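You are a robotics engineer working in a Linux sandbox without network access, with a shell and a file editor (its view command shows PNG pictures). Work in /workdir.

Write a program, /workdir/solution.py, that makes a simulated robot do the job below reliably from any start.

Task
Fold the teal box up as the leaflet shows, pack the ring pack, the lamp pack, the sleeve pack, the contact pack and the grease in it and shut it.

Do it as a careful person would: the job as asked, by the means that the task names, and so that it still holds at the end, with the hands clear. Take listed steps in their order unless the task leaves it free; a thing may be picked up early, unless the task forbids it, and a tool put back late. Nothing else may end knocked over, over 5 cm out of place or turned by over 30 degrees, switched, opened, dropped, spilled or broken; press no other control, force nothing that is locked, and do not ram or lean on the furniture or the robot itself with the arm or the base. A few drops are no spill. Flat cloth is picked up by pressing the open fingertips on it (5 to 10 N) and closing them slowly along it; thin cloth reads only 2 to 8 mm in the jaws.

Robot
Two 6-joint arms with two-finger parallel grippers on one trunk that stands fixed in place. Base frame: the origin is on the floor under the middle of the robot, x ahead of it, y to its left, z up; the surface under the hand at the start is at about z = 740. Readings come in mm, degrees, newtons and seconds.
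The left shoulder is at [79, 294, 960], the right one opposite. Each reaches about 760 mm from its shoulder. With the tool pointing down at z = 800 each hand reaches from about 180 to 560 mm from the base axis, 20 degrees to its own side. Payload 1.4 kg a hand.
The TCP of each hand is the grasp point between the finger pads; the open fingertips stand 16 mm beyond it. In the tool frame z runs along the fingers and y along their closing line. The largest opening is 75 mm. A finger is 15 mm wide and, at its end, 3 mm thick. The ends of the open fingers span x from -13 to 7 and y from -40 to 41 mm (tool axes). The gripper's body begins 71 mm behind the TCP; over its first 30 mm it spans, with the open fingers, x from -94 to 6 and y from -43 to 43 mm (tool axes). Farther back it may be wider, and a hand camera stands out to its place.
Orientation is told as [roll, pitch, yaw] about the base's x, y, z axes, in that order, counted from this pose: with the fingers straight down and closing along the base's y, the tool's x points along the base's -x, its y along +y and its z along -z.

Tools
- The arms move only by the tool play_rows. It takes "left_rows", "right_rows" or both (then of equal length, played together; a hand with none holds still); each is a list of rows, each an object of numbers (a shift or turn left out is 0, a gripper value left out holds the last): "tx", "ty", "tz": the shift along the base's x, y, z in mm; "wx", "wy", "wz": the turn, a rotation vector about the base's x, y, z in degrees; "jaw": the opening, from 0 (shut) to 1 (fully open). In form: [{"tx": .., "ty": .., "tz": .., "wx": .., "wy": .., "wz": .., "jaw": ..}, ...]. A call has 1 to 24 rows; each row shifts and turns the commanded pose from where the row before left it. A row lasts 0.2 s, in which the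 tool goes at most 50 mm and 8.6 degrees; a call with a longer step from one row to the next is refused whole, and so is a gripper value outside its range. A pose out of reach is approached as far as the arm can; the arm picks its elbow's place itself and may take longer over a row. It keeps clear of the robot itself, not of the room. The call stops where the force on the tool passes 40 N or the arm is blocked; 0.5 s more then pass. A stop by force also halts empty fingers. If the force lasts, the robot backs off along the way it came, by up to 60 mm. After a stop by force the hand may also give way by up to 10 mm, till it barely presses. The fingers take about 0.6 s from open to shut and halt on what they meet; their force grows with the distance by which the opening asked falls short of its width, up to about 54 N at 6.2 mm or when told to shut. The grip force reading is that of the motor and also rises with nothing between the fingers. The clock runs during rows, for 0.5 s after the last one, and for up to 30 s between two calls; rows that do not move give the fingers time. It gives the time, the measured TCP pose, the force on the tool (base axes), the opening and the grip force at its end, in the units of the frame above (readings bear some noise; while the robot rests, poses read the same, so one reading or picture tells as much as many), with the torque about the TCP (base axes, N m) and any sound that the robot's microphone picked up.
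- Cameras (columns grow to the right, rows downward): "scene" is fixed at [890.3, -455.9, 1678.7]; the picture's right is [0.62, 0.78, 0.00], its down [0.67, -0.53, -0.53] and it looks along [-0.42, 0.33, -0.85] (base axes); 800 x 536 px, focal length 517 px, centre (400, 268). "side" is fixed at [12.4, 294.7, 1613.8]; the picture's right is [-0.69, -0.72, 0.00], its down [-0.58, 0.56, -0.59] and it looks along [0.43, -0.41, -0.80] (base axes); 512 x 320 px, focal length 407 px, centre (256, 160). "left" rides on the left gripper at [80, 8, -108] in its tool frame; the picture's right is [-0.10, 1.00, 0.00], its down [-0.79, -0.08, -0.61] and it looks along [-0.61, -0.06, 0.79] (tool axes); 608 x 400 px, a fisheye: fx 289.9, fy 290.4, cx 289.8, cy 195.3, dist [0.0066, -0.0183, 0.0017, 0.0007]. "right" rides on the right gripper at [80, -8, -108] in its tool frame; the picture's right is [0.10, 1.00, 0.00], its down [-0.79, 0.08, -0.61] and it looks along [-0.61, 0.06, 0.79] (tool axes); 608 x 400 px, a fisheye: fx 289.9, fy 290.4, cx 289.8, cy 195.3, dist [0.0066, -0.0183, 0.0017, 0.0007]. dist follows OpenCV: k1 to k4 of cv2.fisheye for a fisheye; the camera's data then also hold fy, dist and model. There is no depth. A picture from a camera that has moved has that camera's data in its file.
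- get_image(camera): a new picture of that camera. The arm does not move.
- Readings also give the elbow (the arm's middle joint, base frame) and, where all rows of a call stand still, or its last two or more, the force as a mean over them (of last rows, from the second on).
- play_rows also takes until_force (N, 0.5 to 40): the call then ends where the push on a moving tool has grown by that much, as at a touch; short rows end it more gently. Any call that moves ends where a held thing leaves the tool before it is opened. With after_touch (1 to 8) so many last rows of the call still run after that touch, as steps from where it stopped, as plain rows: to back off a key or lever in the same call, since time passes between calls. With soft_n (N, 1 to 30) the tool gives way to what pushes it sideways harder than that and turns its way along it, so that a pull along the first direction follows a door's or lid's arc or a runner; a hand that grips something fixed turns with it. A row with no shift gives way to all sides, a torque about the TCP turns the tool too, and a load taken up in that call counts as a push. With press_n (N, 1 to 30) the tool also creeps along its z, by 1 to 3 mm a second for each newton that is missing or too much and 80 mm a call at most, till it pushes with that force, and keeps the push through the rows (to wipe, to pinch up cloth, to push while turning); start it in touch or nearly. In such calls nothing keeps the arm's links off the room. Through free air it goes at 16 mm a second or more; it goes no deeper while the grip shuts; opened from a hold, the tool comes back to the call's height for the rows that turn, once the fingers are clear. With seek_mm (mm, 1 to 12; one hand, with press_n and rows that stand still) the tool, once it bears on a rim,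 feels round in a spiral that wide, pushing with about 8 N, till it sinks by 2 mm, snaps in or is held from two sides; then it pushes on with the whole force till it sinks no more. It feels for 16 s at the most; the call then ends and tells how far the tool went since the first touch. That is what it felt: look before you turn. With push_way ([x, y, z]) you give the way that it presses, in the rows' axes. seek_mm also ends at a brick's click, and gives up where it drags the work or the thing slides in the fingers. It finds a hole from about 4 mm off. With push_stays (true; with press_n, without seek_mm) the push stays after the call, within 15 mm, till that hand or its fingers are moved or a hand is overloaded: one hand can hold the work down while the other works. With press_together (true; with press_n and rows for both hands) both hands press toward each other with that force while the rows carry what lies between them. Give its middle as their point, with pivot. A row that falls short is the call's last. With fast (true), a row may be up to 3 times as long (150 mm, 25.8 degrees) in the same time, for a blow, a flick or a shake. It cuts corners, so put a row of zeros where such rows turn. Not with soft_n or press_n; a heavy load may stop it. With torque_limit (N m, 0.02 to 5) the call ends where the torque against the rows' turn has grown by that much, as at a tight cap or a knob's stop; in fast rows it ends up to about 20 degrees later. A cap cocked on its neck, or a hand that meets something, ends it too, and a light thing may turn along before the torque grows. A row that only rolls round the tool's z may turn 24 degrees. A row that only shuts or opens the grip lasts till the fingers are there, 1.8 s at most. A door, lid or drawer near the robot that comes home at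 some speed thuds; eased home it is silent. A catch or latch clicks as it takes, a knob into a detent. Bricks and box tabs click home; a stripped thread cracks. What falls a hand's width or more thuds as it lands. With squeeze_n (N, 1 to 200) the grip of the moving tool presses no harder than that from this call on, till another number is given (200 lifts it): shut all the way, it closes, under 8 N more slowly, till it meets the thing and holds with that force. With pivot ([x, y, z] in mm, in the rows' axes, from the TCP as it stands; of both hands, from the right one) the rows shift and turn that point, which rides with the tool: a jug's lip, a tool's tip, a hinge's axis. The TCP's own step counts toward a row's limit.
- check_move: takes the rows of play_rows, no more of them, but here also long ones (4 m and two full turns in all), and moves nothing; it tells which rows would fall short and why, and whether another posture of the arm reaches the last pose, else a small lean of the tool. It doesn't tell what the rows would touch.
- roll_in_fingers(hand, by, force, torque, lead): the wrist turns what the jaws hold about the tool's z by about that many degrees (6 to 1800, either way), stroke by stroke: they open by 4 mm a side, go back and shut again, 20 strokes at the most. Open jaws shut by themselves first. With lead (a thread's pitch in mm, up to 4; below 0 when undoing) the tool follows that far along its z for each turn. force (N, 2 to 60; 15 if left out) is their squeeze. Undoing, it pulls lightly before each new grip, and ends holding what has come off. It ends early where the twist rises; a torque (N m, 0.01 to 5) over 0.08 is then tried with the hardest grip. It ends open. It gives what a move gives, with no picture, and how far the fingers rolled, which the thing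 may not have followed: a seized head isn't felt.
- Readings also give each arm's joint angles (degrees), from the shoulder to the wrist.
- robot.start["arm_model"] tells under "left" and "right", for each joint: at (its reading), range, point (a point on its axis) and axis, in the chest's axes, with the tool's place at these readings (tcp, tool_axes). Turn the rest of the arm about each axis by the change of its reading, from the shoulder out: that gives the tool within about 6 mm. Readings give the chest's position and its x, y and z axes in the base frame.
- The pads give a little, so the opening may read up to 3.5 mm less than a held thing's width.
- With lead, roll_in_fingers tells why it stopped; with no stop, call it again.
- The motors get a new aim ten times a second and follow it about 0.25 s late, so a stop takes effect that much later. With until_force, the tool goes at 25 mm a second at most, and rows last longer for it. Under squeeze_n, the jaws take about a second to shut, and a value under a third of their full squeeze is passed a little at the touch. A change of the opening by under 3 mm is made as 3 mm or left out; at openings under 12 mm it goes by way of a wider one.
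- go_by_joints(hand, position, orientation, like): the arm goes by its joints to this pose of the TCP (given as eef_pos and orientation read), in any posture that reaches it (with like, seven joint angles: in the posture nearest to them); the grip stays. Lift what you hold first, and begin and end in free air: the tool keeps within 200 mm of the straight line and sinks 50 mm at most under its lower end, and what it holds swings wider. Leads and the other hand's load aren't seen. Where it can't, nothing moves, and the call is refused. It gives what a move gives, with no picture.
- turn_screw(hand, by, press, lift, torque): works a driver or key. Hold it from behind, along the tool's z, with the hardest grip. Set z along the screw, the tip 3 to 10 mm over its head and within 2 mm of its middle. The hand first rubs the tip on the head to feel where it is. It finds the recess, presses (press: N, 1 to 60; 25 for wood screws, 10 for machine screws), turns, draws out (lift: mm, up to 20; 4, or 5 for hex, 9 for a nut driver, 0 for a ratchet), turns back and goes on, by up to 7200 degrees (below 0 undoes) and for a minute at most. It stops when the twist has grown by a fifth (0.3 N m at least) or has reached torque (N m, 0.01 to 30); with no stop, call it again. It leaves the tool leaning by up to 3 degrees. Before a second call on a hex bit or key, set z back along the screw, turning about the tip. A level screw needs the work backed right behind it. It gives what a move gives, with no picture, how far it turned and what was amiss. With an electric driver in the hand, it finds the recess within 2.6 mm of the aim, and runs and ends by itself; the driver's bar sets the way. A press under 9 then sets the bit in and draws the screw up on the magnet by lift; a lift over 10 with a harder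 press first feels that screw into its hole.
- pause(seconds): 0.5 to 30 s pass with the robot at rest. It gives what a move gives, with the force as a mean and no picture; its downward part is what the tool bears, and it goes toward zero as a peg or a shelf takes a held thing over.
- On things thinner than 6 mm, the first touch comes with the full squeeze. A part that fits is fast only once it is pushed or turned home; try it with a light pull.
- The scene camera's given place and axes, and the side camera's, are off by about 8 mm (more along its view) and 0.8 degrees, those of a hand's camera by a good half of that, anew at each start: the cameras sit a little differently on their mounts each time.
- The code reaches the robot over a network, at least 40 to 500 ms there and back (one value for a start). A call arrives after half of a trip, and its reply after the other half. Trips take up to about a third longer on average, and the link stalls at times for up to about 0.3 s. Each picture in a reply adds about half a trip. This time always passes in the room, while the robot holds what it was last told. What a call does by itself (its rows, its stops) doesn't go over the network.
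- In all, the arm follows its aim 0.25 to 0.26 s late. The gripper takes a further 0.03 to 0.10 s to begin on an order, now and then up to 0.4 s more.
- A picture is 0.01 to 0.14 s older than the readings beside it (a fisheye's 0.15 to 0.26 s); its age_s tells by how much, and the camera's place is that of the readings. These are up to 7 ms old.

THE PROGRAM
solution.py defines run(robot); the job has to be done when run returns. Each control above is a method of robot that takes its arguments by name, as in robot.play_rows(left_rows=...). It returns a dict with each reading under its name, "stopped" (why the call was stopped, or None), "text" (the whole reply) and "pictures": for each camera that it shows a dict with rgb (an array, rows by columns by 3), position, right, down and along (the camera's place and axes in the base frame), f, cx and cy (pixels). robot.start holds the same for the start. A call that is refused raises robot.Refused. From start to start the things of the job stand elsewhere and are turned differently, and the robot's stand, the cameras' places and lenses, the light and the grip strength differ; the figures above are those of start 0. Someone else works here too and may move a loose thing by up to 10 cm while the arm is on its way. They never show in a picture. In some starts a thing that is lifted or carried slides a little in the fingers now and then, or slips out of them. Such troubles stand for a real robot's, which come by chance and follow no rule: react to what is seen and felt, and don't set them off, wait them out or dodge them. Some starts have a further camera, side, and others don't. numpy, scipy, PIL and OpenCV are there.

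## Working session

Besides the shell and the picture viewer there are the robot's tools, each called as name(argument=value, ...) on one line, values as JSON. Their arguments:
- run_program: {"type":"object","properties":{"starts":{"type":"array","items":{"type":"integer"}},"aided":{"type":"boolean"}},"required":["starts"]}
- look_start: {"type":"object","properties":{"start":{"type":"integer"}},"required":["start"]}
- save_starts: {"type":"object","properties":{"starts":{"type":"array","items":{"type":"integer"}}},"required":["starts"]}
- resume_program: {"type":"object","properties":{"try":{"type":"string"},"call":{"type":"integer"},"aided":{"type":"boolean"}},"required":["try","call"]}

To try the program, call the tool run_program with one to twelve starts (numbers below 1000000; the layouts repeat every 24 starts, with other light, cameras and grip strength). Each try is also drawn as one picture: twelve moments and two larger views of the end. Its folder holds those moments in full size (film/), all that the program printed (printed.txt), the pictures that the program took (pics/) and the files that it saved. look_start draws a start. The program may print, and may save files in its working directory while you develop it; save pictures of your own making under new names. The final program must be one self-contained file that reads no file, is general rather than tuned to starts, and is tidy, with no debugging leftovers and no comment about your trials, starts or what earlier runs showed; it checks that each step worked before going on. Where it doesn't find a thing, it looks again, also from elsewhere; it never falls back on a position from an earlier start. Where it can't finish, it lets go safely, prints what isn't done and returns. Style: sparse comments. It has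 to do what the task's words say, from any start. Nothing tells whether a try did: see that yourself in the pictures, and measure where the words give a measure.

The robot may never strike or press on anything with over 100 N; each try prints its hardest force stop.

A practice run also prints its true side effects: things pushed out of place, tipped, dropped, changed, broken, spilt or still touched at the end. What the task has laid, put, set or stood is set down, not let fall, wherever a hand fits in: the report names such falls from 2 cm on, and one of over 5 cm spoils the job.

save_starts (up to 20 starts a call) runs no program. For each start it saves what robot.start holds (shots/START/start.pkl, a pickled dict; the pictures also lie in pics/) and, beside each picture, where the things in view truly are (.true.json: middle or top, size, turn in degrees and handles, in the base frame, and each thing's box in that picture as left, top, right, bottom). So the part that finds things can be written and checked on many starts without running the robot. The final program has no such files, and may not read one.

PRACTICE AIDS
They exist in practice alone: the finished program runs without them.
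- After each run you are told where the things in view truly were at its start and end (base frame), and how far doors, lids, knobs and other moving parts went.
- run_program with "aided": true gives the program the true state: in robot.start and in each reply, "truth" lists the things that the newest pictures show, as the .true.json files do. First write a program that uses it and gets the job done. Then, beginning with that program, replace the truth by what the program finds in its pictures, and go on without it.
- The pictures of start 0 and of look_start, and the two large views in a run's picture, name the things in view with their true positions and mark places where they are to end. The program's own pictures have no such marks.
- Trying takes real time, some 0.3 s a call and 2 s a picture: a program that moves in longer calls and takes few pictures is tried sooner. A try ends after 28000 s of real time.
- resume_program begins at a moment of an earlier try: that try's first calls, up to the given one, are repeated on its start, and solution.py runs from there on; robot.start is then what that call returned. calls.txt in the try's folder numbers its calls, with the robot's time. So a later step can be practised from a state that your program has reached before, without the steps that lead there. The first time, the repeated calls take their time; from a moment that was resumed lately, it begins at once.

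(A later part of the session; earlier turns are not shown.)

```bash
cd /workdir && awk '$2>470 && $2<660 {d=$2-p; p=$2; if ($4=="get_image") printf "[img %d@%.0f] ", $1,$2; else printf "%.1f ", d; next} {p=$2}' runs/078_start254/calls.txt; echo; echo; awk '$2>470 && $2<660 {d=$2-p; p=$2; if ($4=="get_image") printf "[img %d@%.0f] ", $1,$2; else printf "%.1f ", d; next} {p=$2}' runs/079_start254/calls.txt; echo; sed -n '/^== 16/,/^== 18/p' runs/079_start254/out.txt | cut -c1-170
```

```text
3.4 1.8 [img 253@473] 3.3 2.3 1.8 1.4 4.6 2.9 3.3 [img 261@493] 2.9 2.2 1.5 0.8 0.8 1.0 0.8 5.3 2.4 2.6 2.0 1.4 [img 274@516] 1.9 [img 276@518] 1.9 1.4 1.7 2.0 2.2 [img 282@528] 2.7 1.6 2.6 1.8 5.4 1.4 4.1 2.6 2.0 2.8 [img 293@555] 1.5 [img 295@556] 3.7 5.4 2.6 4.0 [img 300@572] 1.4 1.5 [img 303@575] 1.3 1.0 0.7 3.2 1.6 2.0 1.1 1.4 2.4 1.3 [img 314@591] 1.3 [img 316@593] 1.4 1.6 [img 319@596] 1.2 1.0 0.8 3.3 1.4 1.4 1.2 1.8 2.4 2.0 [img 330@612] 1.4 [img 332@614] 2.2 1.6 [img 335@618] 1.2 1.0 0.8 4.0 1.4 1.9 1.2 1.4 2.4 2.2 [img 346@635] 1.3 [img 348@637] 2.6 1.5 [img 351@641] 1.3 0.9 0.8 0.8 4.5 2.1 2.2 1.1 1.4 2.2 

4.6 3.0 0.9 3.2 2.0 2.0 3.3 1.8 [img 259@490] 3.3 2.1 1.8 1.4 4.6 2.8 3.4 [img 267@509] 2.9 2.2 1.6 0.8 0.8 1.0 5.2 2.4 2.6 2.0 1.3 [img 279@532] 2.0 [img 281@534] 1.9 1.4 1.8 2.2 2.1 [img 287@544] 2.9 1.6 2.6 1.8 5.4 1.4 4.2 2.6 1.8 2.8 [img 298@571] 1.6 [img 300@572] 4.0 5.3 2.2 4.0 [img 305@588] 1.5 1.6 [img 308@591] 1.2 1.1 0.8 3.8 3.2 0.8 1.1 1.4 2.4 2.2 [img 319@609] 2.2 1.6 [img 322@613] 1.2 1.2 0.8 3.2 1.5 1.6 1.8 1.5 2.6 1.8 [img 333@630] 1.7 [img 335@632] 2.0 1.6 [img 338@636] 1.3 1.0 0.8 3.8 1.3 1.6 1.2 1.4 2.4 1.8 [img 349@652] 1.3 [img 351@654] 2.3 1.6 [img 354@658] 1.3 
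== 16 raising the back wall after #279 real 36
#280 look t=534 l[47 -108 175] e[-3 2 0] F[-2 2 0] o0/41 | 
 fit left ok 220/7 e[6.5 -1.3 -0.7] T:73/84
#282 take_wall t=536 l[42 -87 106] e[1 -4 1] F[4 -3 -1] o44/0 | 
#283 take_wall t=538 l[25 -85 32] e[0 -2 6] F[0 1 1] o44/0 | 
#284 take_wall t=539 l[24 -85 30] e[-1 -2 4] F[-1 1 0] o9/52 | 442,-46,187 I=97 T=83
#285 slide t=542 l[98 -93 30] e[-3 0 4] F[-2 1 2] o9/53 | 395,-29,207 
#286 look t=544 r[72 158 176] e[2 1 1] F[0 0 1] o0/41 | 
 fit right ok 282/1 e[0.9 -0.3 0.2] T:73/83
#288 slip_under_lid t=547 r[126 238 135] e[1 1 -1] F[-3 5 0] o0/40 | 
#289 slip_under_lid t=548 l[19 -93 31] e[-3 1 5] F[-2 3 1] o9/53 | 393,-24,207 t18 z769 
#290 slip_under_lid t=551 r[62 221 16] e[0 1 0] F[1 -1 2] o0/41 | B=-2
#291 raise_back t=553 l[17 -82 30] e[-6 3 4] F[0 2 7] o9/53 r[66 219 36] e[4 -1 -5] F[0 0 -2] o0/41 | 401,-28,209 t2 z745 Lid=11
#292 raise_back t=558 r[50 79 132] e[-5 13 5] F[1 4 2] o0/41 | 401,-24,210 t1 z742 Lid=10
#293 raise_back t=559 r[50 78 132] e[-5 13 5] F[1 3 2] o0/41 | 
#294 raise_back t=564 l[18 -86 31] e[-5 -1 5] F[0 -2 1] o9/53 r[150 271 149] e[0 1 -1] F[-1 -2 -2] o0/41 | 397,-24,209 
#295 park t=566 r[261 305 189] e[-3 1 -1] F[2 -3 -3] o0/41 | 397,-25,209 
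#296 leave_wall t=568 l[16 -91 115] e[-2 -5 -1] F[1 -1 -3] o40/0 | 397,-25,208 
#297 look t=571 l[17 -50 179] e[-5 -2 4] F[1 -3 -1] o40/0 | 
 fit left ok 150/3 e[-0.5 -0.8 0.4] T:73/83
== 17 packing the ring pack after #298 real 39
#299 look t=572 l[20 -111 172] e[-3 -3 -3] F[0 2 0] o40/0 | 
 fit left ok 168/0 e[0.7 0.3 0.5] T:73/83
#301 fetch t=576 l[-290 62 67] e[0 -5 2] F[7 -7 1] o0/41 | B=39 Lid=3 Flap=65
#302 fetch t=582 l[-236 2 21] e[1 -2 -89] F[-1 3 -2] o0/41 | ri=606,80,750
#303 fetch t=584 l[-238 1 108] e[0 -3 -2] F[2 -1 -1] o0/41 | ri=605,80,750
#304 hunt t=588 l[-170 -80 171] e[-1 -2 -4] F[0 -1 -2] o75/0 | 
  find ring pack (array([606.,  82.,  -4.]), array([ 1,  2, -1]))
#306 take_up t=590 l[-231 5 96] e[2 -1 6] F[7 -8 -1] o75/0 | 
#307 take_up t=591 l[-234 5 46] e[-1 0 8] F[-1 0 1] o75/0 | 
  find ring pack (array([604.,  85.,  -5.]), array([-1,  5, -2]))
#309 take_up t=592 l[-234 0 38] e[0 -2 4] F[-1 1 0] o75/0 | 
#310 take_up t=594 l[-236 3 19] e[-2 1 3] F[-5 8 -1] o75/0 | 
#311 take_up t=594 l[-235 2 9] e[-1 0 2] F[1 -1 1] o75/0 | 
#312 take_up t=598 l[-237 2 6] e[-3 0 -1] F[6 -6 3] o48/15 | ri=607,83,750
#313 carry_to t=601 l[-237 -4 45] e[1 -6 -4] F[0 1 0] o48/16 | ri=603,88,787t1
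#314 carry_to t=602 l[-220 -7 39] e[-1 -7 -5] F[-7 8 -3] o48/16 | ri=586,83,781t2
#315 carry_to t=603 l[-221 -4 37] e[-2 -4 5] F[-3 4 -1] o48/16 | ri=589,82,780t1
#316 carry_to t=605 l[-220 1 6] e[-1 1 2] F[6 -7 2] o48/16 | ri=592,79,750
#317 carry_to t=607 l[-221 1 95] e[0 1 -10] F[3 -4 -1] o57/0 | ri=592,78,750
#318 look t=609 l[18 -107 175] e[-6 1 0] F[-1 1 1] o57/0 | 
 fit left ok 189/0 e[-0.3 -0.5 0.6] T:73/83
#320 take_up t=612 l[-220 -1 94] e[1 -2 4] F[2 -4 0] o75/0 | 
#321 take_up t=613 l[-221 -2 44] e[0 -3 6] F[-1 0 0] o75/0 | 
  find ring pack (array([591.,  81., -18.]), array([-1,  3,  0]))
#323 take_up t=614 l[-222 -3 40] e[0 -2 6] F[0 0 0] o75/0 | 
#324 take_up t=616 l[-222 -2 15] e[0 -2 -1] F[6 -7 2] o75/0 | 
#325 take_up t=616 l[-220 0 8] e[1 1 1] F[-4 3 -1] o75/0 | 
#326 take_up t=620 l[-222 0 6] e[0 0 -1] F[0 0 2] o48/15 | ri=592,77,750
#327 carry_to t=621 l[-221 -1 88] e[1 -1 -5] F[-4 6 -1] o48/15 | ri=591,78,831t1
#328 carry_to t=623 l[-46 35 89] e[2 -2 -2] F[-3 4 1] o48/16 | ri=455,-36,831t8
#329 carry_to t=624 l[-47 37 37] e[1 0 2] F[4 -8 0] o48/16 | ri=456,-38,779t8
#330 carry_to t=626 l[-50 37 12] e[-2 0 5] F[5 -9 1] o47/16 | ri=458,-37,755t3
#331 carry_to t=629 l[-53 34 100] e[-3 -3 -5] F[5 -9 -1] o57/0 | ri=458,-37,753
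#332 pack t=630 l[-25 -30 176] e[-3 0 -2] F[-1 2 0] o75/0 | 
  find ring pack (array([459., -38., 122.]), array([ 1, -1,  1]))
== 18 packing the lamp pack after #333 real 42
```

```bash
cd /workdir && sed -n '/^== 10/,/^== 11/p' runs/079_start259/out.txt | cut -c1-200 | sed -n '1,36p'; awk '$2>380 && $2<560 {d=$2-p; p=$2; if ($4=="get_image") printf "[img %d@%.0f] ", $1,$2; else if ($4=="go_by_joints") printf "J "; else printf "%.1f ", d; next} {p=$2}' runs/078_start259/calls.txt
```

```text
== 10 rolling the front wall over after #173 real 23
#174 rise t=385 r[0 63 108] e[-2 -1 -2] F[3 -1 -3] o0/40 | 
#175 look t=387 r[109 34 180] e[-2 0 5] F[-1 1 0] o0/39 | 
 fit right ok 215/0 e[0.8 -2.1 0.3] RFe:54/74
#177 roll_front t=391 l[31 -250 107] e[1 0 -3] F[0 0 0] o0/43 r[117 61 101] e[-1 0 2] F[4 -1 1] o45/0 | 
#178 roll_front t=393 l[32 -240 47] e[2 0 2] F[2 -2 2] o0/43 r[106 35 33] e[0 0 4] F[3 -2 4] o45/0 | 
#179 roll_front t=394 r[106 34 32] e[0 -1 3] F[1 0 0] o2/56 | 438,-207,192 R=80
#180 roll_front t=396 r[109 38 52] e[3 -1 -3] F[5 -3 -2] o2/56 | 434,-207,192 t5 z758 R=79
#181 roll_front t=398 l[30 -179 11] e[0 1 1] F[2 -4 4] o0/43 | 434,-208,192 t5 z758 
#182 roll_front t=402 l[30 -181 14] e[0 -3 -6] F[-1 0 -2] o0/43 r[115 34 29] e[5 -1 1] F[-1 -1 17] o2/56 | 437,-208,191 t3 z746 R=76 T=4 F=9 I=4
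#183 roll_front t=405 l[31 -110 87] e[1 -6 -5] F[3 -6 -1] o0/42 | 437,-208,191 RFe=83 R=73 T=7 F=71 I=6 LFe=82
#184 roll_front t=407 r[103 34 31] e[2 -1 2] F[1 1 15] o2/56 | RFe=89 R=90 T=6 F=72 I=5
#185 roll_front t=410 l[35 -48 70] e[5 -8 1] F[-3 2 7] o57/0 | RFe=90 T=62 F=91 I=14 LFe=110 L=80
#186 turn_inner_wall_down t=412 l[35 -49 42] e[5 -9 -5] F[1 0 6] o54/0 | T=98 F=90 I=17 LFe=91 L=90
#187 turn_inner_wall_down t=414 STOP stopped in row 3 (left hand): the held thing left the tool; the comman l[33 -72 37] e[3 6 29] F[-1 3 0] o33/4 | I=32 LFe=90
#188 turn_inner_wall_down t=415 l[32 -73 27] e[2 5 19] F[5 -12 9] o33/3 r[103 35 31] e[1 0 2] F[-2 1 19] o2/56 | I=41
#189 turn_inner_wall_down t=417 l[31 -72 3] e[1 6 16] F[2 -4 10] o33/2 | I=55
#190 turn_inner_wall_down t=419 l[30 -78 5] e[0 5 -3] F[-1 0 2] o19/42 | T=79 F=89 I=89
#191 roll_front t=422 r[109 91 107] e[-1 -1 -3] F[-5 1 -1] o35/0 | 437,-207,191 t1 z744 T=72 F=90 I=108 B=-2 L=89
#192 park t=425 r[177 179 185] e[0 -1 -5] F[0 0 -1] o35/0 | 
#193 slide t=428 l[59 -198 8] e[1 4 0] F[-1 4 1] o9/43 | 400,-89,205 t3 z746 B=-3
#194 press_tabs t=429 l[32 -79 8] e[2 4 0] F[0 2 2] o9/8 | 400,-89,205 t3 z747 
#195 press_tabs t=432 l[40 -82 21] e[-2 1 -2] F[6 -7 2] o9/9 | 403,-88,205 t5 z750 T=76 I=105 B=0
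#196 press_tabs t=435 ['heard: click, click'] l[-69 -83 64] e[1 0 -12] F[1 0 16] o9/8 | 401,-87,205 t2 z744 T=80 I=100
#197 press_tabs t=438 l[-68 -85 60] e[3 -1 -16] F[1 0 23] o9/9 | 401,-87,205 t1 z744 T=88 I=93
#198 press_tabs t=443 l[-67 -85 59] e[3 -2 -16] F[2 0 23] o9/9 | 401,-87,205 t1 z743 T=90 I=90
#199 press_tabs t=448 l[31 -85 102] e[1 -2 -8] F[0 0 -1] o75/0 | 401,-84,205 T=89
#200 look t=451 l[25 -129 170] e[2 -1 -5] F[-1 2 1] o75/0 | 
 fit left ok 184/0 e[-0.3 -2.7 -0.4] T:80/89 I:100/90
== 11 bending the near wing after #201 real 29
2.5 1.9 2.4 2.9 1.4 1.6 1.3 2.1 1.2 2.9 1.6 3.3 J 3.5 J 1.9 [img 195@412] 1.8 3.5 [img 198@417] 3.4 3.6 [img 201@425] 2.5 [img 203@428] 3.5 1.6 1.9 2.6 3.1 2.0 2.5 2.5 3.6 2.4 3.6 1.4 3.1 1.5 2.6 3.0 J 3.6 J 1.9 [img 224@476] 1.7 3.5 [img 227@482] 3.4 3.6 [img 230@489] 2.3 [img 232@492] 3.5 1.7 2.0 2.7 2.8 2.2 2.4 2.6 3.1 2.4 3.6 1.2 2.9 1.6 2.7 3.0 J 3.4 J 1.8 [img 253@540] 1.7 3.5 [img 256@546] 3.4 1.2 1.7 1.3 1.6 1.1 J 1.1 J 
```

View /workdir/runs/078_start259/film.png

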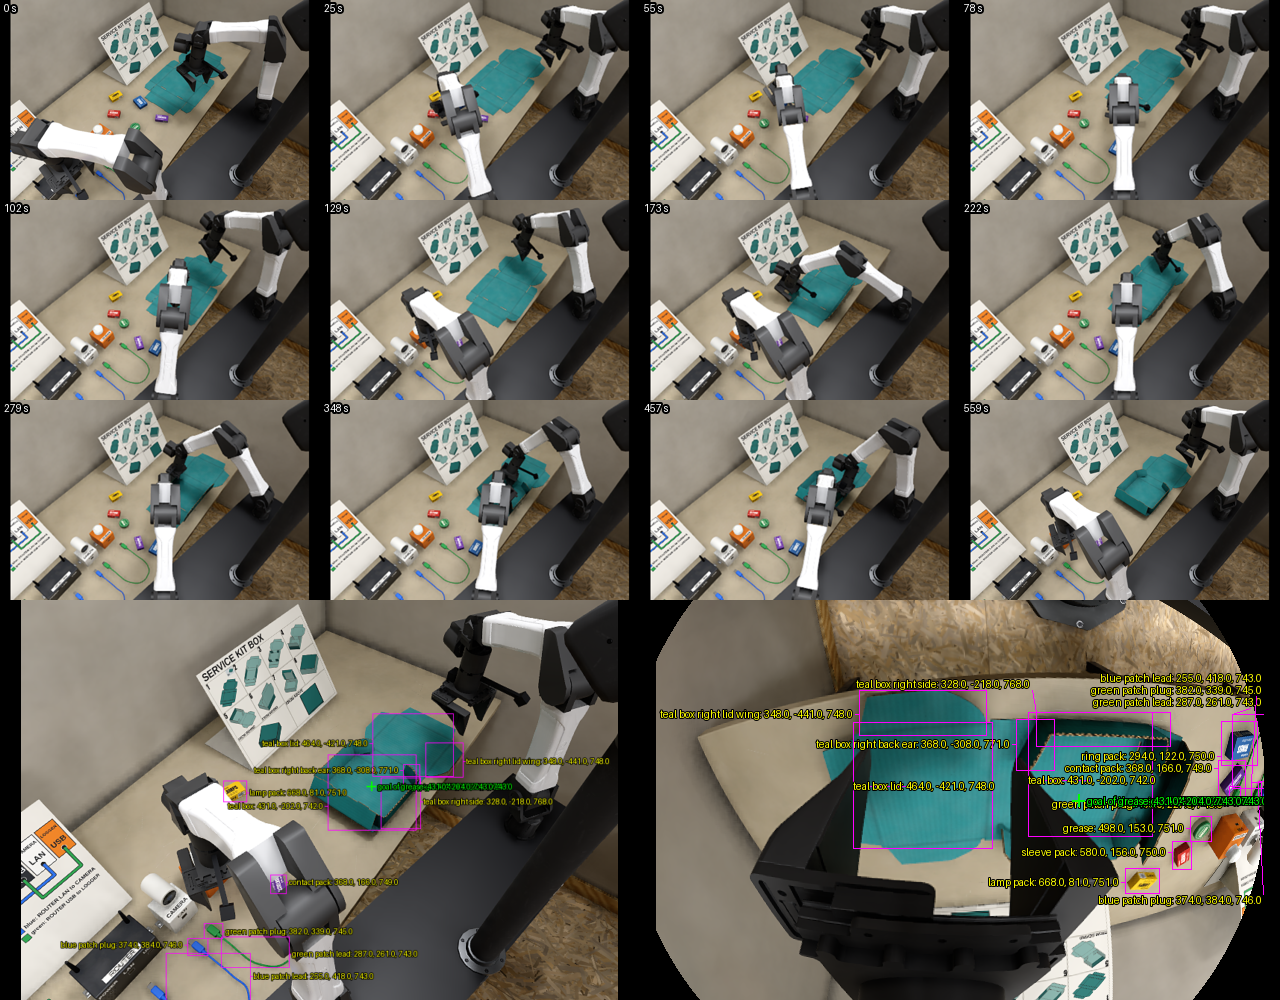

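```bash
cd /workdir && awk '$2>340 && $2<412 {d=$2-p; p=$2; if ($4=="get_image") printf "[img %d@%.0f] ", $1,$2; else if ($4=="go_by_joints") printf "J "; else printf "%d:%.1f ", $1, d; next} {p=$2}' runs/078_start259/calls.txt; echo; awk '$2>380 && $2<430 {d=$2-p; p=$2; if ($4=="get_image") printf "[img %d@%.0f] ", $1,$2; else if ($4=="go_by_joints") printf "J "; else printf "%d:%.1f ", $1, d; next} {p=$2}' runs/079_start259/calls.txt; echo; for d in runs/079_* runs/077_*; do echo $d; grep -h "turn_inner" $d/out.txt | sed 's/turn_inner_wall_down t=[0-9]* //; s/STOP stopped in row \([0-9]\).*comman/SLIP\1/; s/ r\[.*|/ |/' | cut -c1-110; done
```

```text
161:2.3 [img 162@341] 163:1.9 164:4.8 165:3.1 166:2.0 [img 167@354] 168:2.5 169:2.0 [img 170@358] 171:3.5 172:1.6 173:1.9 174:1.6 175:2.1 176:3.8 177:3.3 178:2.4 179:2.5 180:1.9 181:2.4 182:2.9 183:1.4 184:1.6 185:1.3 186:2.1 187:1.2 188:2.9 189:1.6 190:3.3 J 192:3.5 J 194:1.9 [img 195@412] 
172:2.1 [img 173@382] 174:2.6 175:2.0 [img 176@387] 177:3.6 178:1.7 179:1.9 180:1.6 181:2.0 182:3.5 183:3.3 184:2.4 185:2.6 186:1.9 187:1.9 188:1.6 189:1.5 190:1.9 191:3.6 192:3.1 193:2.7 194:1.2 
runs/079_start241
#203 l[31 -41 62] e[1 0 14] F[-2 -1 6] o54/1 | T=71 LFe=115 L=84
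#204 l[28 -43 76] e[-2 1 2] F[0 0 0] o52/0 | T=63 I=8 LFe=97
#205 l[31 -46 40] e[1 -5 -3] F[1 -1 4] o53/2 | F=88 T=97 I=17 LFe=90 L=90
#206 SLIP3 l[28 -71 27] e[-2 7 19] F[-1 2 1] o35/2 | I=43
#207 l[29 -73 13] e[-1 5 5] F[4 -11 4] o32/2 | 439,-207,190 F=89 I=54
#208 l[29 -72 11] e[-1 6 8] F[-1 1 4] o32/2 | 439,-206,190 I=55
#209 l[29 -84 11] e[-1 -1 3] F[-1 1 4] o9/56 | 440,-205,191 F=90 T=70 I=110 L=89
runs/079_start250
#176 l[32 -49 59] e[2 -8 11] F[3 -3 8] o54/0 | I=13 T=78 F=90 LFe=116 L=88
#177 l[30 -48 68] e[0 -5 -3] F[2 -2 1] o54/0 | I=7 T=73 LFe=94 L=87
#178 l[31 -53 39] e[1 -10 0] F[-1 1 8] o51/0 | I=25 T=98 LFe=91 L=90
#179 l[27 -72 15] e[-3 6 7] F[-3 10 2] o34/1 | I=53 T=97 LFe=90
#180 l[28 -71 10] e[-2 7 10] F[0 0 5] o34/1 | I=54 T=98
#181 l[29 -83 10] e[-1 0 2] F[-2 6 6] o9/48 | 433,-205,189 I=110 T=70
runs/079_start254
#182 l[29 -46 57] e[-1 -5 10] F[4 -6 8] o55/1 | I=13 T=82 LFe=109 L=89
#183 l[28 -45 69] e[-2 -3 -1] F[-1 1 2] o54/0 | I=7 T=74 LFe=90
#184 l[29 -52 40] e[-1 -9 1] F[-1 2 6] o52/2 | I=26 T=98 L=90
#185 l[28 -70 28] e[-2 8 20] F[4 -5 5] o34/1 | I=42
#186 l[26 -70 6] e[-4 8 20] F[2 -3 10] o34/3 | I=54 T=97
#187 l[26 -81 8] e[-4 2 0] F[-1 2 1] o11/46 | 437,-209,188 I=108 T=70
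runs/079_start255
runs/079_start259
#186 l[35 -49 42] e[5 -9 -5] F[1 0 6] o54/0 | T=98 F=90 I=17 LFe=91 L=90
#187 SLIP3 l[33 -72 37] e[3 6 29] F[-1 3 0] o33/4 | I=32 LFe=90
#188 l[32 -73 27] e[2 5 19] F[5 -12 9] o33/3 | I=41
#189 l[31 -72 3] e[1 6 16] F[2 -4 10] o33/2 | I=55
#190 l[30 -78 5] e[0 5 -3] F[-1 0 2] o19/42 | T=79 F=89 I=89
runs/079_start264
#167 l[34 -46 60] e[4 -5 12] F[1 -3 8] o54/1 | T=75 I=13 LFe=116 L=86
#168 l[31 -47 71] e[1 -3 -1] F[2 -3 2] o52/0 | T=69 I=7 LFe=92 L=88
#169 l[33 -51 39] e[3 -9 -1] F[0 1 6] o53/1 | F=89 T=98 I=24 LFe=90 L=90
#170 l[33 -68 28] e[3 10 20] F[-1 4 7] o34/2 | F=90 I=40
#171 l[30 -69 4] e[0 9 17] F[2 -4 10] o34/3 | T=97 I=54
#172 l[31 -79 6] e[1 4 -2] F[0 -4 2] o12/51 | T=70 I=107
runs/079_start267
#168 l[32 -47 42] e[2 -7 -5] F[0 0 5] o54/1 | I=16 L=90 T=98 LFe=90
#169 l[30 -38 54] e[0 2 1] F[1 -4 1] o54/0 | I=10 L=89 T=90
#170 l[30 -64 21] e[0 -12 -5] F[1 -1 3] o42/2 | I=55 L=90 T=97 F=89
#171 l[28 -73 14] e[-2 5 6] F[-2 8 4] o34/2 | I=54
#172 l[30 -72 7] e[0 6 5] F[-1 1 3] o34/2 | I=55
#173 l[29 -84 7] e[-1 -1 -1] F[-1 3 2] o9/57 | RBe=66 I=110 L=89 T=71 F=90
runs/079_start268
#172 l[31 -45 53] e[1 -4 6] F[0 -3 6] o54/1 | T=83 L=90 LFe=109
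#173 l[29 -40 65] e[-1 1 1] F[0 1 1] o54/0 | T=77 I=7 L=89 LFe=90
#174 l[29 -55 28] e[-1 -10 -6] F[-1 2 6] o49/1 | T=98 I=36 L=90
#175 l[30 -72 17] e[0 6 9] F[3 -5 5] o34/1 | I=49
#176 l[30 -71 6] e[0 7 8] F[1 -3 6] o34/2 | T=97 I=54
#177 l[29 -83 6] e[-1 0 -2] F[-3 4 3] o9/49 | T=70 I=110
runs/079_start270
#225 l[33 -45 47] e[3 -5 0] F[3 -6 5] o54/1 | F=89 L=90 I=12 T=95 LFe=90
#226 l[31 -41 60] e[1 -1 2] F[1 0 1] o53/0 | L=89 I=7 T=86
#227 l[30 -63 26] e[0 -14 -4] F[0 2 5] o46/2 | F=88 L=90 I=48 T=97
#228 l[32 -74 18] e[2 4 10] F[-1 -2 4] o34/1 | I=51
#229 l[30 -76 6] e[0 2 9] F[2 -4 2] o35/1 | F=89 I=59 T=96
#230 l[29 -85 8] e[-1 -2 0] F[-4 8 3] o9/57 | 434,-202,189 t1 z742 F=90 I=110 T=70
runs/079_start271
#146 l[33 -49 55] e[3 -9 7] F[1 -2 7] o54/0 | F=90 I=13 T=82 L=89 LFe=109
#147 l[31 -46 66] e[1 -5 0] F[-1 2 2] o54/0 | I=7 T=76 LFe=90
#148 l[31 -57 32] e[1 -13 -3] F[0 0 5] o49/1 | I=33 T=97 L=90
#149 l[31 -74 26] e[1 4 18] F[0 0 6] o34/2 | I=41 T=98
#150 l[28 -74 3] e[-2 4 15] F[0 0 9] o34/3 | I=54 T=97
#151 l[28 -86 7] e[-2 -3 -1] F[-3 7 3] o9/56 | 441,-200,188 I=110 T=70
runs/077_start0
#173 l[33 -48 62] e[3 -8 14] F[1 -2 8] o54/0 | T=70 I=15 LFe=114 L=84
#174 l[31 -49 74] e[1 -5 0] F[0 0 0] o51/0 | T=64 I=8 LFe=98
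#175 l[33 -52 40] e[3 -10 -3] F[0 0 5] o52/1 | 440,-191,190 t1 z743 R=89 T=90 I=31 LFe=93 L=89
#176 SLIP3 l[31 -70 29] e[1 8 21] F[0 2 0] o34/3 | 440,-192,189 t1 z743 R=90 F=88 T=94 I=47 LFe=90 L=90
#177 SLIP3 l[28 -70 22] e[-2 8 14] F[0 0 1] o34/2 | 441,-193,189 t1 z744 I=52
#178 l[31 -70 19] e[1 8 11] F[-2 5 5] o34/2 | 441,-193,189 t1 z743 I=54
#179 l[29 -71 5] e[-1 7 9] F[-1 2 6] o34/1 | R=89 F=89 T=93 I=58
#180 l[29 -81 7] e[-1 2 -1] F[-3 6 3] o9/54 | 441,-193,189 R=88 F=90 T=71 I=110 L=89
runs/077_start1
runs/077_start11
#222 l[32 -44 65] e[2 -4 17] F[3 -3 9] o54/0 | T=70 LFe=116 L=83
#223 l[29 -49 80] e[-1 -3 2] F[-1 3 1] o50/0 | T=59 I=7 LFe=97
#224 l[31 -48 43] e[1 -7 -2] F[-1 2 4] o55/1 | T=90 I=28 R=89 LFe=93 L=89
#225 l[29 -41 57] e[-1 -1 4] F[1 -3 1] o54/0 | T=80 I=19 LFe=90
#226 l[30 -68 20] e[0 -17 -6] F[1 -2 4] o43/2 | T=90 I=72 F=89
#227 l[31 -74 8] e[1 4 0] F[0 -1 1] o34/0 | 434,-203,188 T=89 I=67
#228 l[30 -83 9] e[0 0 1] F[-4 12 4] o9/52 | 435,-203,188 T=70 I=110 F=90
runs/077_start17
#236 l[34 -48 55] e[4 -7 7] F[1 -4 8] o54/0 | L=89 I=20 T=77 LFe=108
#237 l[31 -44 66] e[1 -3 -1] F[0 2 2] o54/0 | L=87 I=13 T=71 LFe=94
#238 l[33 -55 33] e[3 -11 -3] F[0 -1 6] o49/1 | 433,-202,190 t1 z743 R=89 L=90 I=40 T=93 LFe=92
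#239 l[32 -72 24] e[2 6 16] F[1 -1 6] o34/1 | 433,-202,190 t1 z742 I=49 T=94 F=88 LFe=90
#240 l[31 -71 4] e[1 7 13] F[3 -6 7] o34/2 | 433,-202,190 I=58 T=93 F=89
#241 l[30 -81 6] e[0 2 -2] F[-4 10 0] o12/49 | 432,-203,190 L=89 I=107 T=70 F=90
runs/077_start18
#168 l[35 -46 60] e[5 -6 13] F[1 0 7] o54/1 | T=73 I=16 LFe=113 L=86
#169 l[32 -46 73] e[2 -2 0] F[2 -4 0] o52/0 | T=67 I=9 LFe=94 L=87
#170 l[35 -50 39] e[5 -8 -2] F[-1 -2 5] o52/0 | 439,-205,190 t1 z743 T=92 I=29 R=89 LFe=93 L=90
#171 l[34 -72 27] e[4 6 19] F[4 -9 7] o34/2 | T=94 I=46 F=88 R=90 LFe=90
#172 l[32 -71 4] e[2 7 17] F[-2 5 7] o34/1 | 439,-205,190 T=93 I=58 F=89 R=89
#173 l[30 -82 7] e[0 1 -1] F[0 1 1] o9/51 | 439,-206,189 T=70 I=110 F=90 R=88 L=89
runs/077_start19
#181 l[33 -43 62] e[3 -2 15] F[3 -4 8] o55/0 | T=70 I=16 LFe=116 L=84
#182 l[30 -44 76] e[0 0 1] F[-1 3 1] o52/0 | T=62 I=10 LFe=94 L=86
#183 l[33 -47 38] e[3 -6 -4] F[-1 1 5] o53/1 | 435,-207,189 t1 z743 R=89 T=91 I=32 LFe=93 L=89
#184 l[31 -69 23] e[1 9 15] F[3 -5 5] o34/2 | T=94 I=50 LFe=92 L=90
#185 l[29 -69 6] e[-1 9 14] F[0 0 9] o34/2 | I=58 LFe=90
#186 l[29 -79 7] e[-1 4 -1] F[-2 4 3] o11/40 | 435,-208,188 R=88 T=70 I=109 L=89
runs/077_start20
#189 l[33 -46 62] e[3 -6 14] F[2 -2 9] o54/0 | I=15 T=68 L=83 LFe=115
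#190 l[31 -47 73] e[1 -3 -2] F[4 -6 1] o51/0 | I=10 T=63 LFe=101
#191 l[33 -51 37] e[3 -9 -6] F[1 0 6] o53/1 | 448,-198,190 t1 z743 R=89 I=37 T=88 L=89 LFe=93
#192 l[30 -72 24] e[0 6 16] F[3 -6 6] o34/1 | F=88 I=50 T=93 LFe=90
#193 l[28 -71 3] e[-2 7 13] F[0 0 8] o34/1 | F=89 I=60 T=92
#194 l[29 -82 6] e[-1 1 -2] F[-1 2 3] o10/44 | 448,-198,190 R=88 F=90 I=110 T=70 L=88
runs/077_start22
#158 l[32 -46 56] e[2 -6 8] F[1 -2 7] o54/0 | T=77 I=20 L=89 LFe=109
#159 l[29 -43 69] e[-1 -1 1] F[-1 1 2] o54/0 | T=69 I=13 L=87 LFe=93
#160 l[30 -55 33] e[0 -11 -4] F[2 -1 5] o50/0 | 439,-202,188 t1 z743 R=89 T=92 I=40 L=90 LFe=92
#161 l[30 -73 21] e[0 5 13] F[0 1 5] o33/2 | T=94 I=55 LFe=90
#162 l[28 -73 6] e[-2 5 12] F[3 -5 6] o33/2 | 439,-202,188 t1 z742 F=89 T=93 I=60
#163 l[28 -83 8] e[-2 0 0] F[-2 5 2] o9/56 | 439,-202,188 R=88 F=90 T=70 I=110 L=89
runs/077_start23
#167 l[31 -43 65] e[1 -3 18] F[2 -4 8] o54/0 | RFe=91 T=63 I=20 LFe=114 L=81
#168 l[30 -48 80] e[0 -2 2] F[-1 3 2] o50/0 | RFe=90 T=52 I=13 LFe=96 L=82
#169 l[32 -47 45] e[2 -6 -1] F[1 0 5] o55/1 | T=71 I=44 LFe=94 L=87
#170 l[30 -41 59] e[0 -1 4] F[-1 2 1] o54/0 | T=63 I=34 LFe=92
#171 l[32 -68 22] e[2 -18 -5] F[-3 9 4] o44/2 | RFe=89 T=78 I=82 F=88 LFe=90 L=88
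#172 l[32 -76 6] e[2 2 -2] F[1 -4 1] o34/1 | 436,-202,191 T=74 I=83
#173 l[30 -84 7] e[0 -1 -1] F[-2 11 3] o10/59 | 437,-200,192 t1 z743 RFe=90 T=70 I=110 F=90 RBe=64
runs/077_start3
#167 l[32 -45 63] e[2 -4 15] F[1 -2 8] o55/0 | I=19 T=66 L=83 LFe=113
#168 l[30 -46 74] e[0 -1 -1] F[-1 2 1] o52/0 | I=13 T=61 L=86 LFe=94
#169 l[32 -50 37] e[2 -8 -6] F[1 -2 4] o53/1 | 444,-201,190 t1 z743 R=89 I=34 T=90 L=89 LFe=93
#170 l[29 -72 22] e[-1 6 14] F[6 -11 6] o34/2 | I=52 T=93 L=90 LFe=92
#171 l[28 -71 6] e[-2 7 13] F[-4 10 5] o34/2 | I=59 LFe=90
#172 l[28 -83 7] e[-2 0 -1] F[-1 2 2] o9/56 | 444,-202,190 R=88 I=110 T=70 L=88
runs/077_start4
#169 l[30 -43 63] e[0 -2 15] F[3 -4 7] o54/0 | RFe=91 I=21 L=81 T=62 LFe=113
#170 l[28 -46 78] e[-2 -1 3] F[0 0 2] o52/0 | RFe=90 I=14 L=82 T=53 LFe=98
#171 l[30 -49 37] e[0 -7 -6] F[0 -1 4] o55/1 | I=53 L=86 T=67 LFe=93
#172 l[30 -73 20] e[0 5 12] F[2 -3 6] o34/2 | RFe=89 I=70 L=88 T=76 F=88 LFe=89
#173 l[27 -73 3] e[-3 5 8] F[1 -1 6] o34/2 | I=77 T=75
#174 l[28 -85 5] e[-2 -2 -3] F[-2 5 1] o10/45 | 439,-200,189 t1 z743 RFe=90 I=110 T=70 F=90 LFe=90
runs/077_start9
#153 l[31 -43 60] e[1 -3 12] F[1 -1 7] o53/0 | T=72 I=17 L=85 LFe=115
#154 l[29 -45 72] e[-1 -1 -1] F[-1 4 2] o53/0 | T=65 I=10 L=86 LFe=94
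#155 l[31 -51 36] e[1 -8 -5] F[0 0 6] o53/1 | 432,-202,188 t1 z743 R=89 T=90 I=33 L=89 LFe=93
#156 l[30 -72 19] e[0 6 11] F[5 -9 6] o35/1 | 432,-202,188 t1 z742 F=89 T=93 I=52 L=90 LFe=90
#157 l[30 -73 4] e[0 5 8] F[1 -1 5] o35/0 | I=60 L=89
#158 l[29 -83 6] e[-1 0 -2] F[-3 7 3] o9/58 | 433,-202,189 R=88 F=90 T=70 I=110
```

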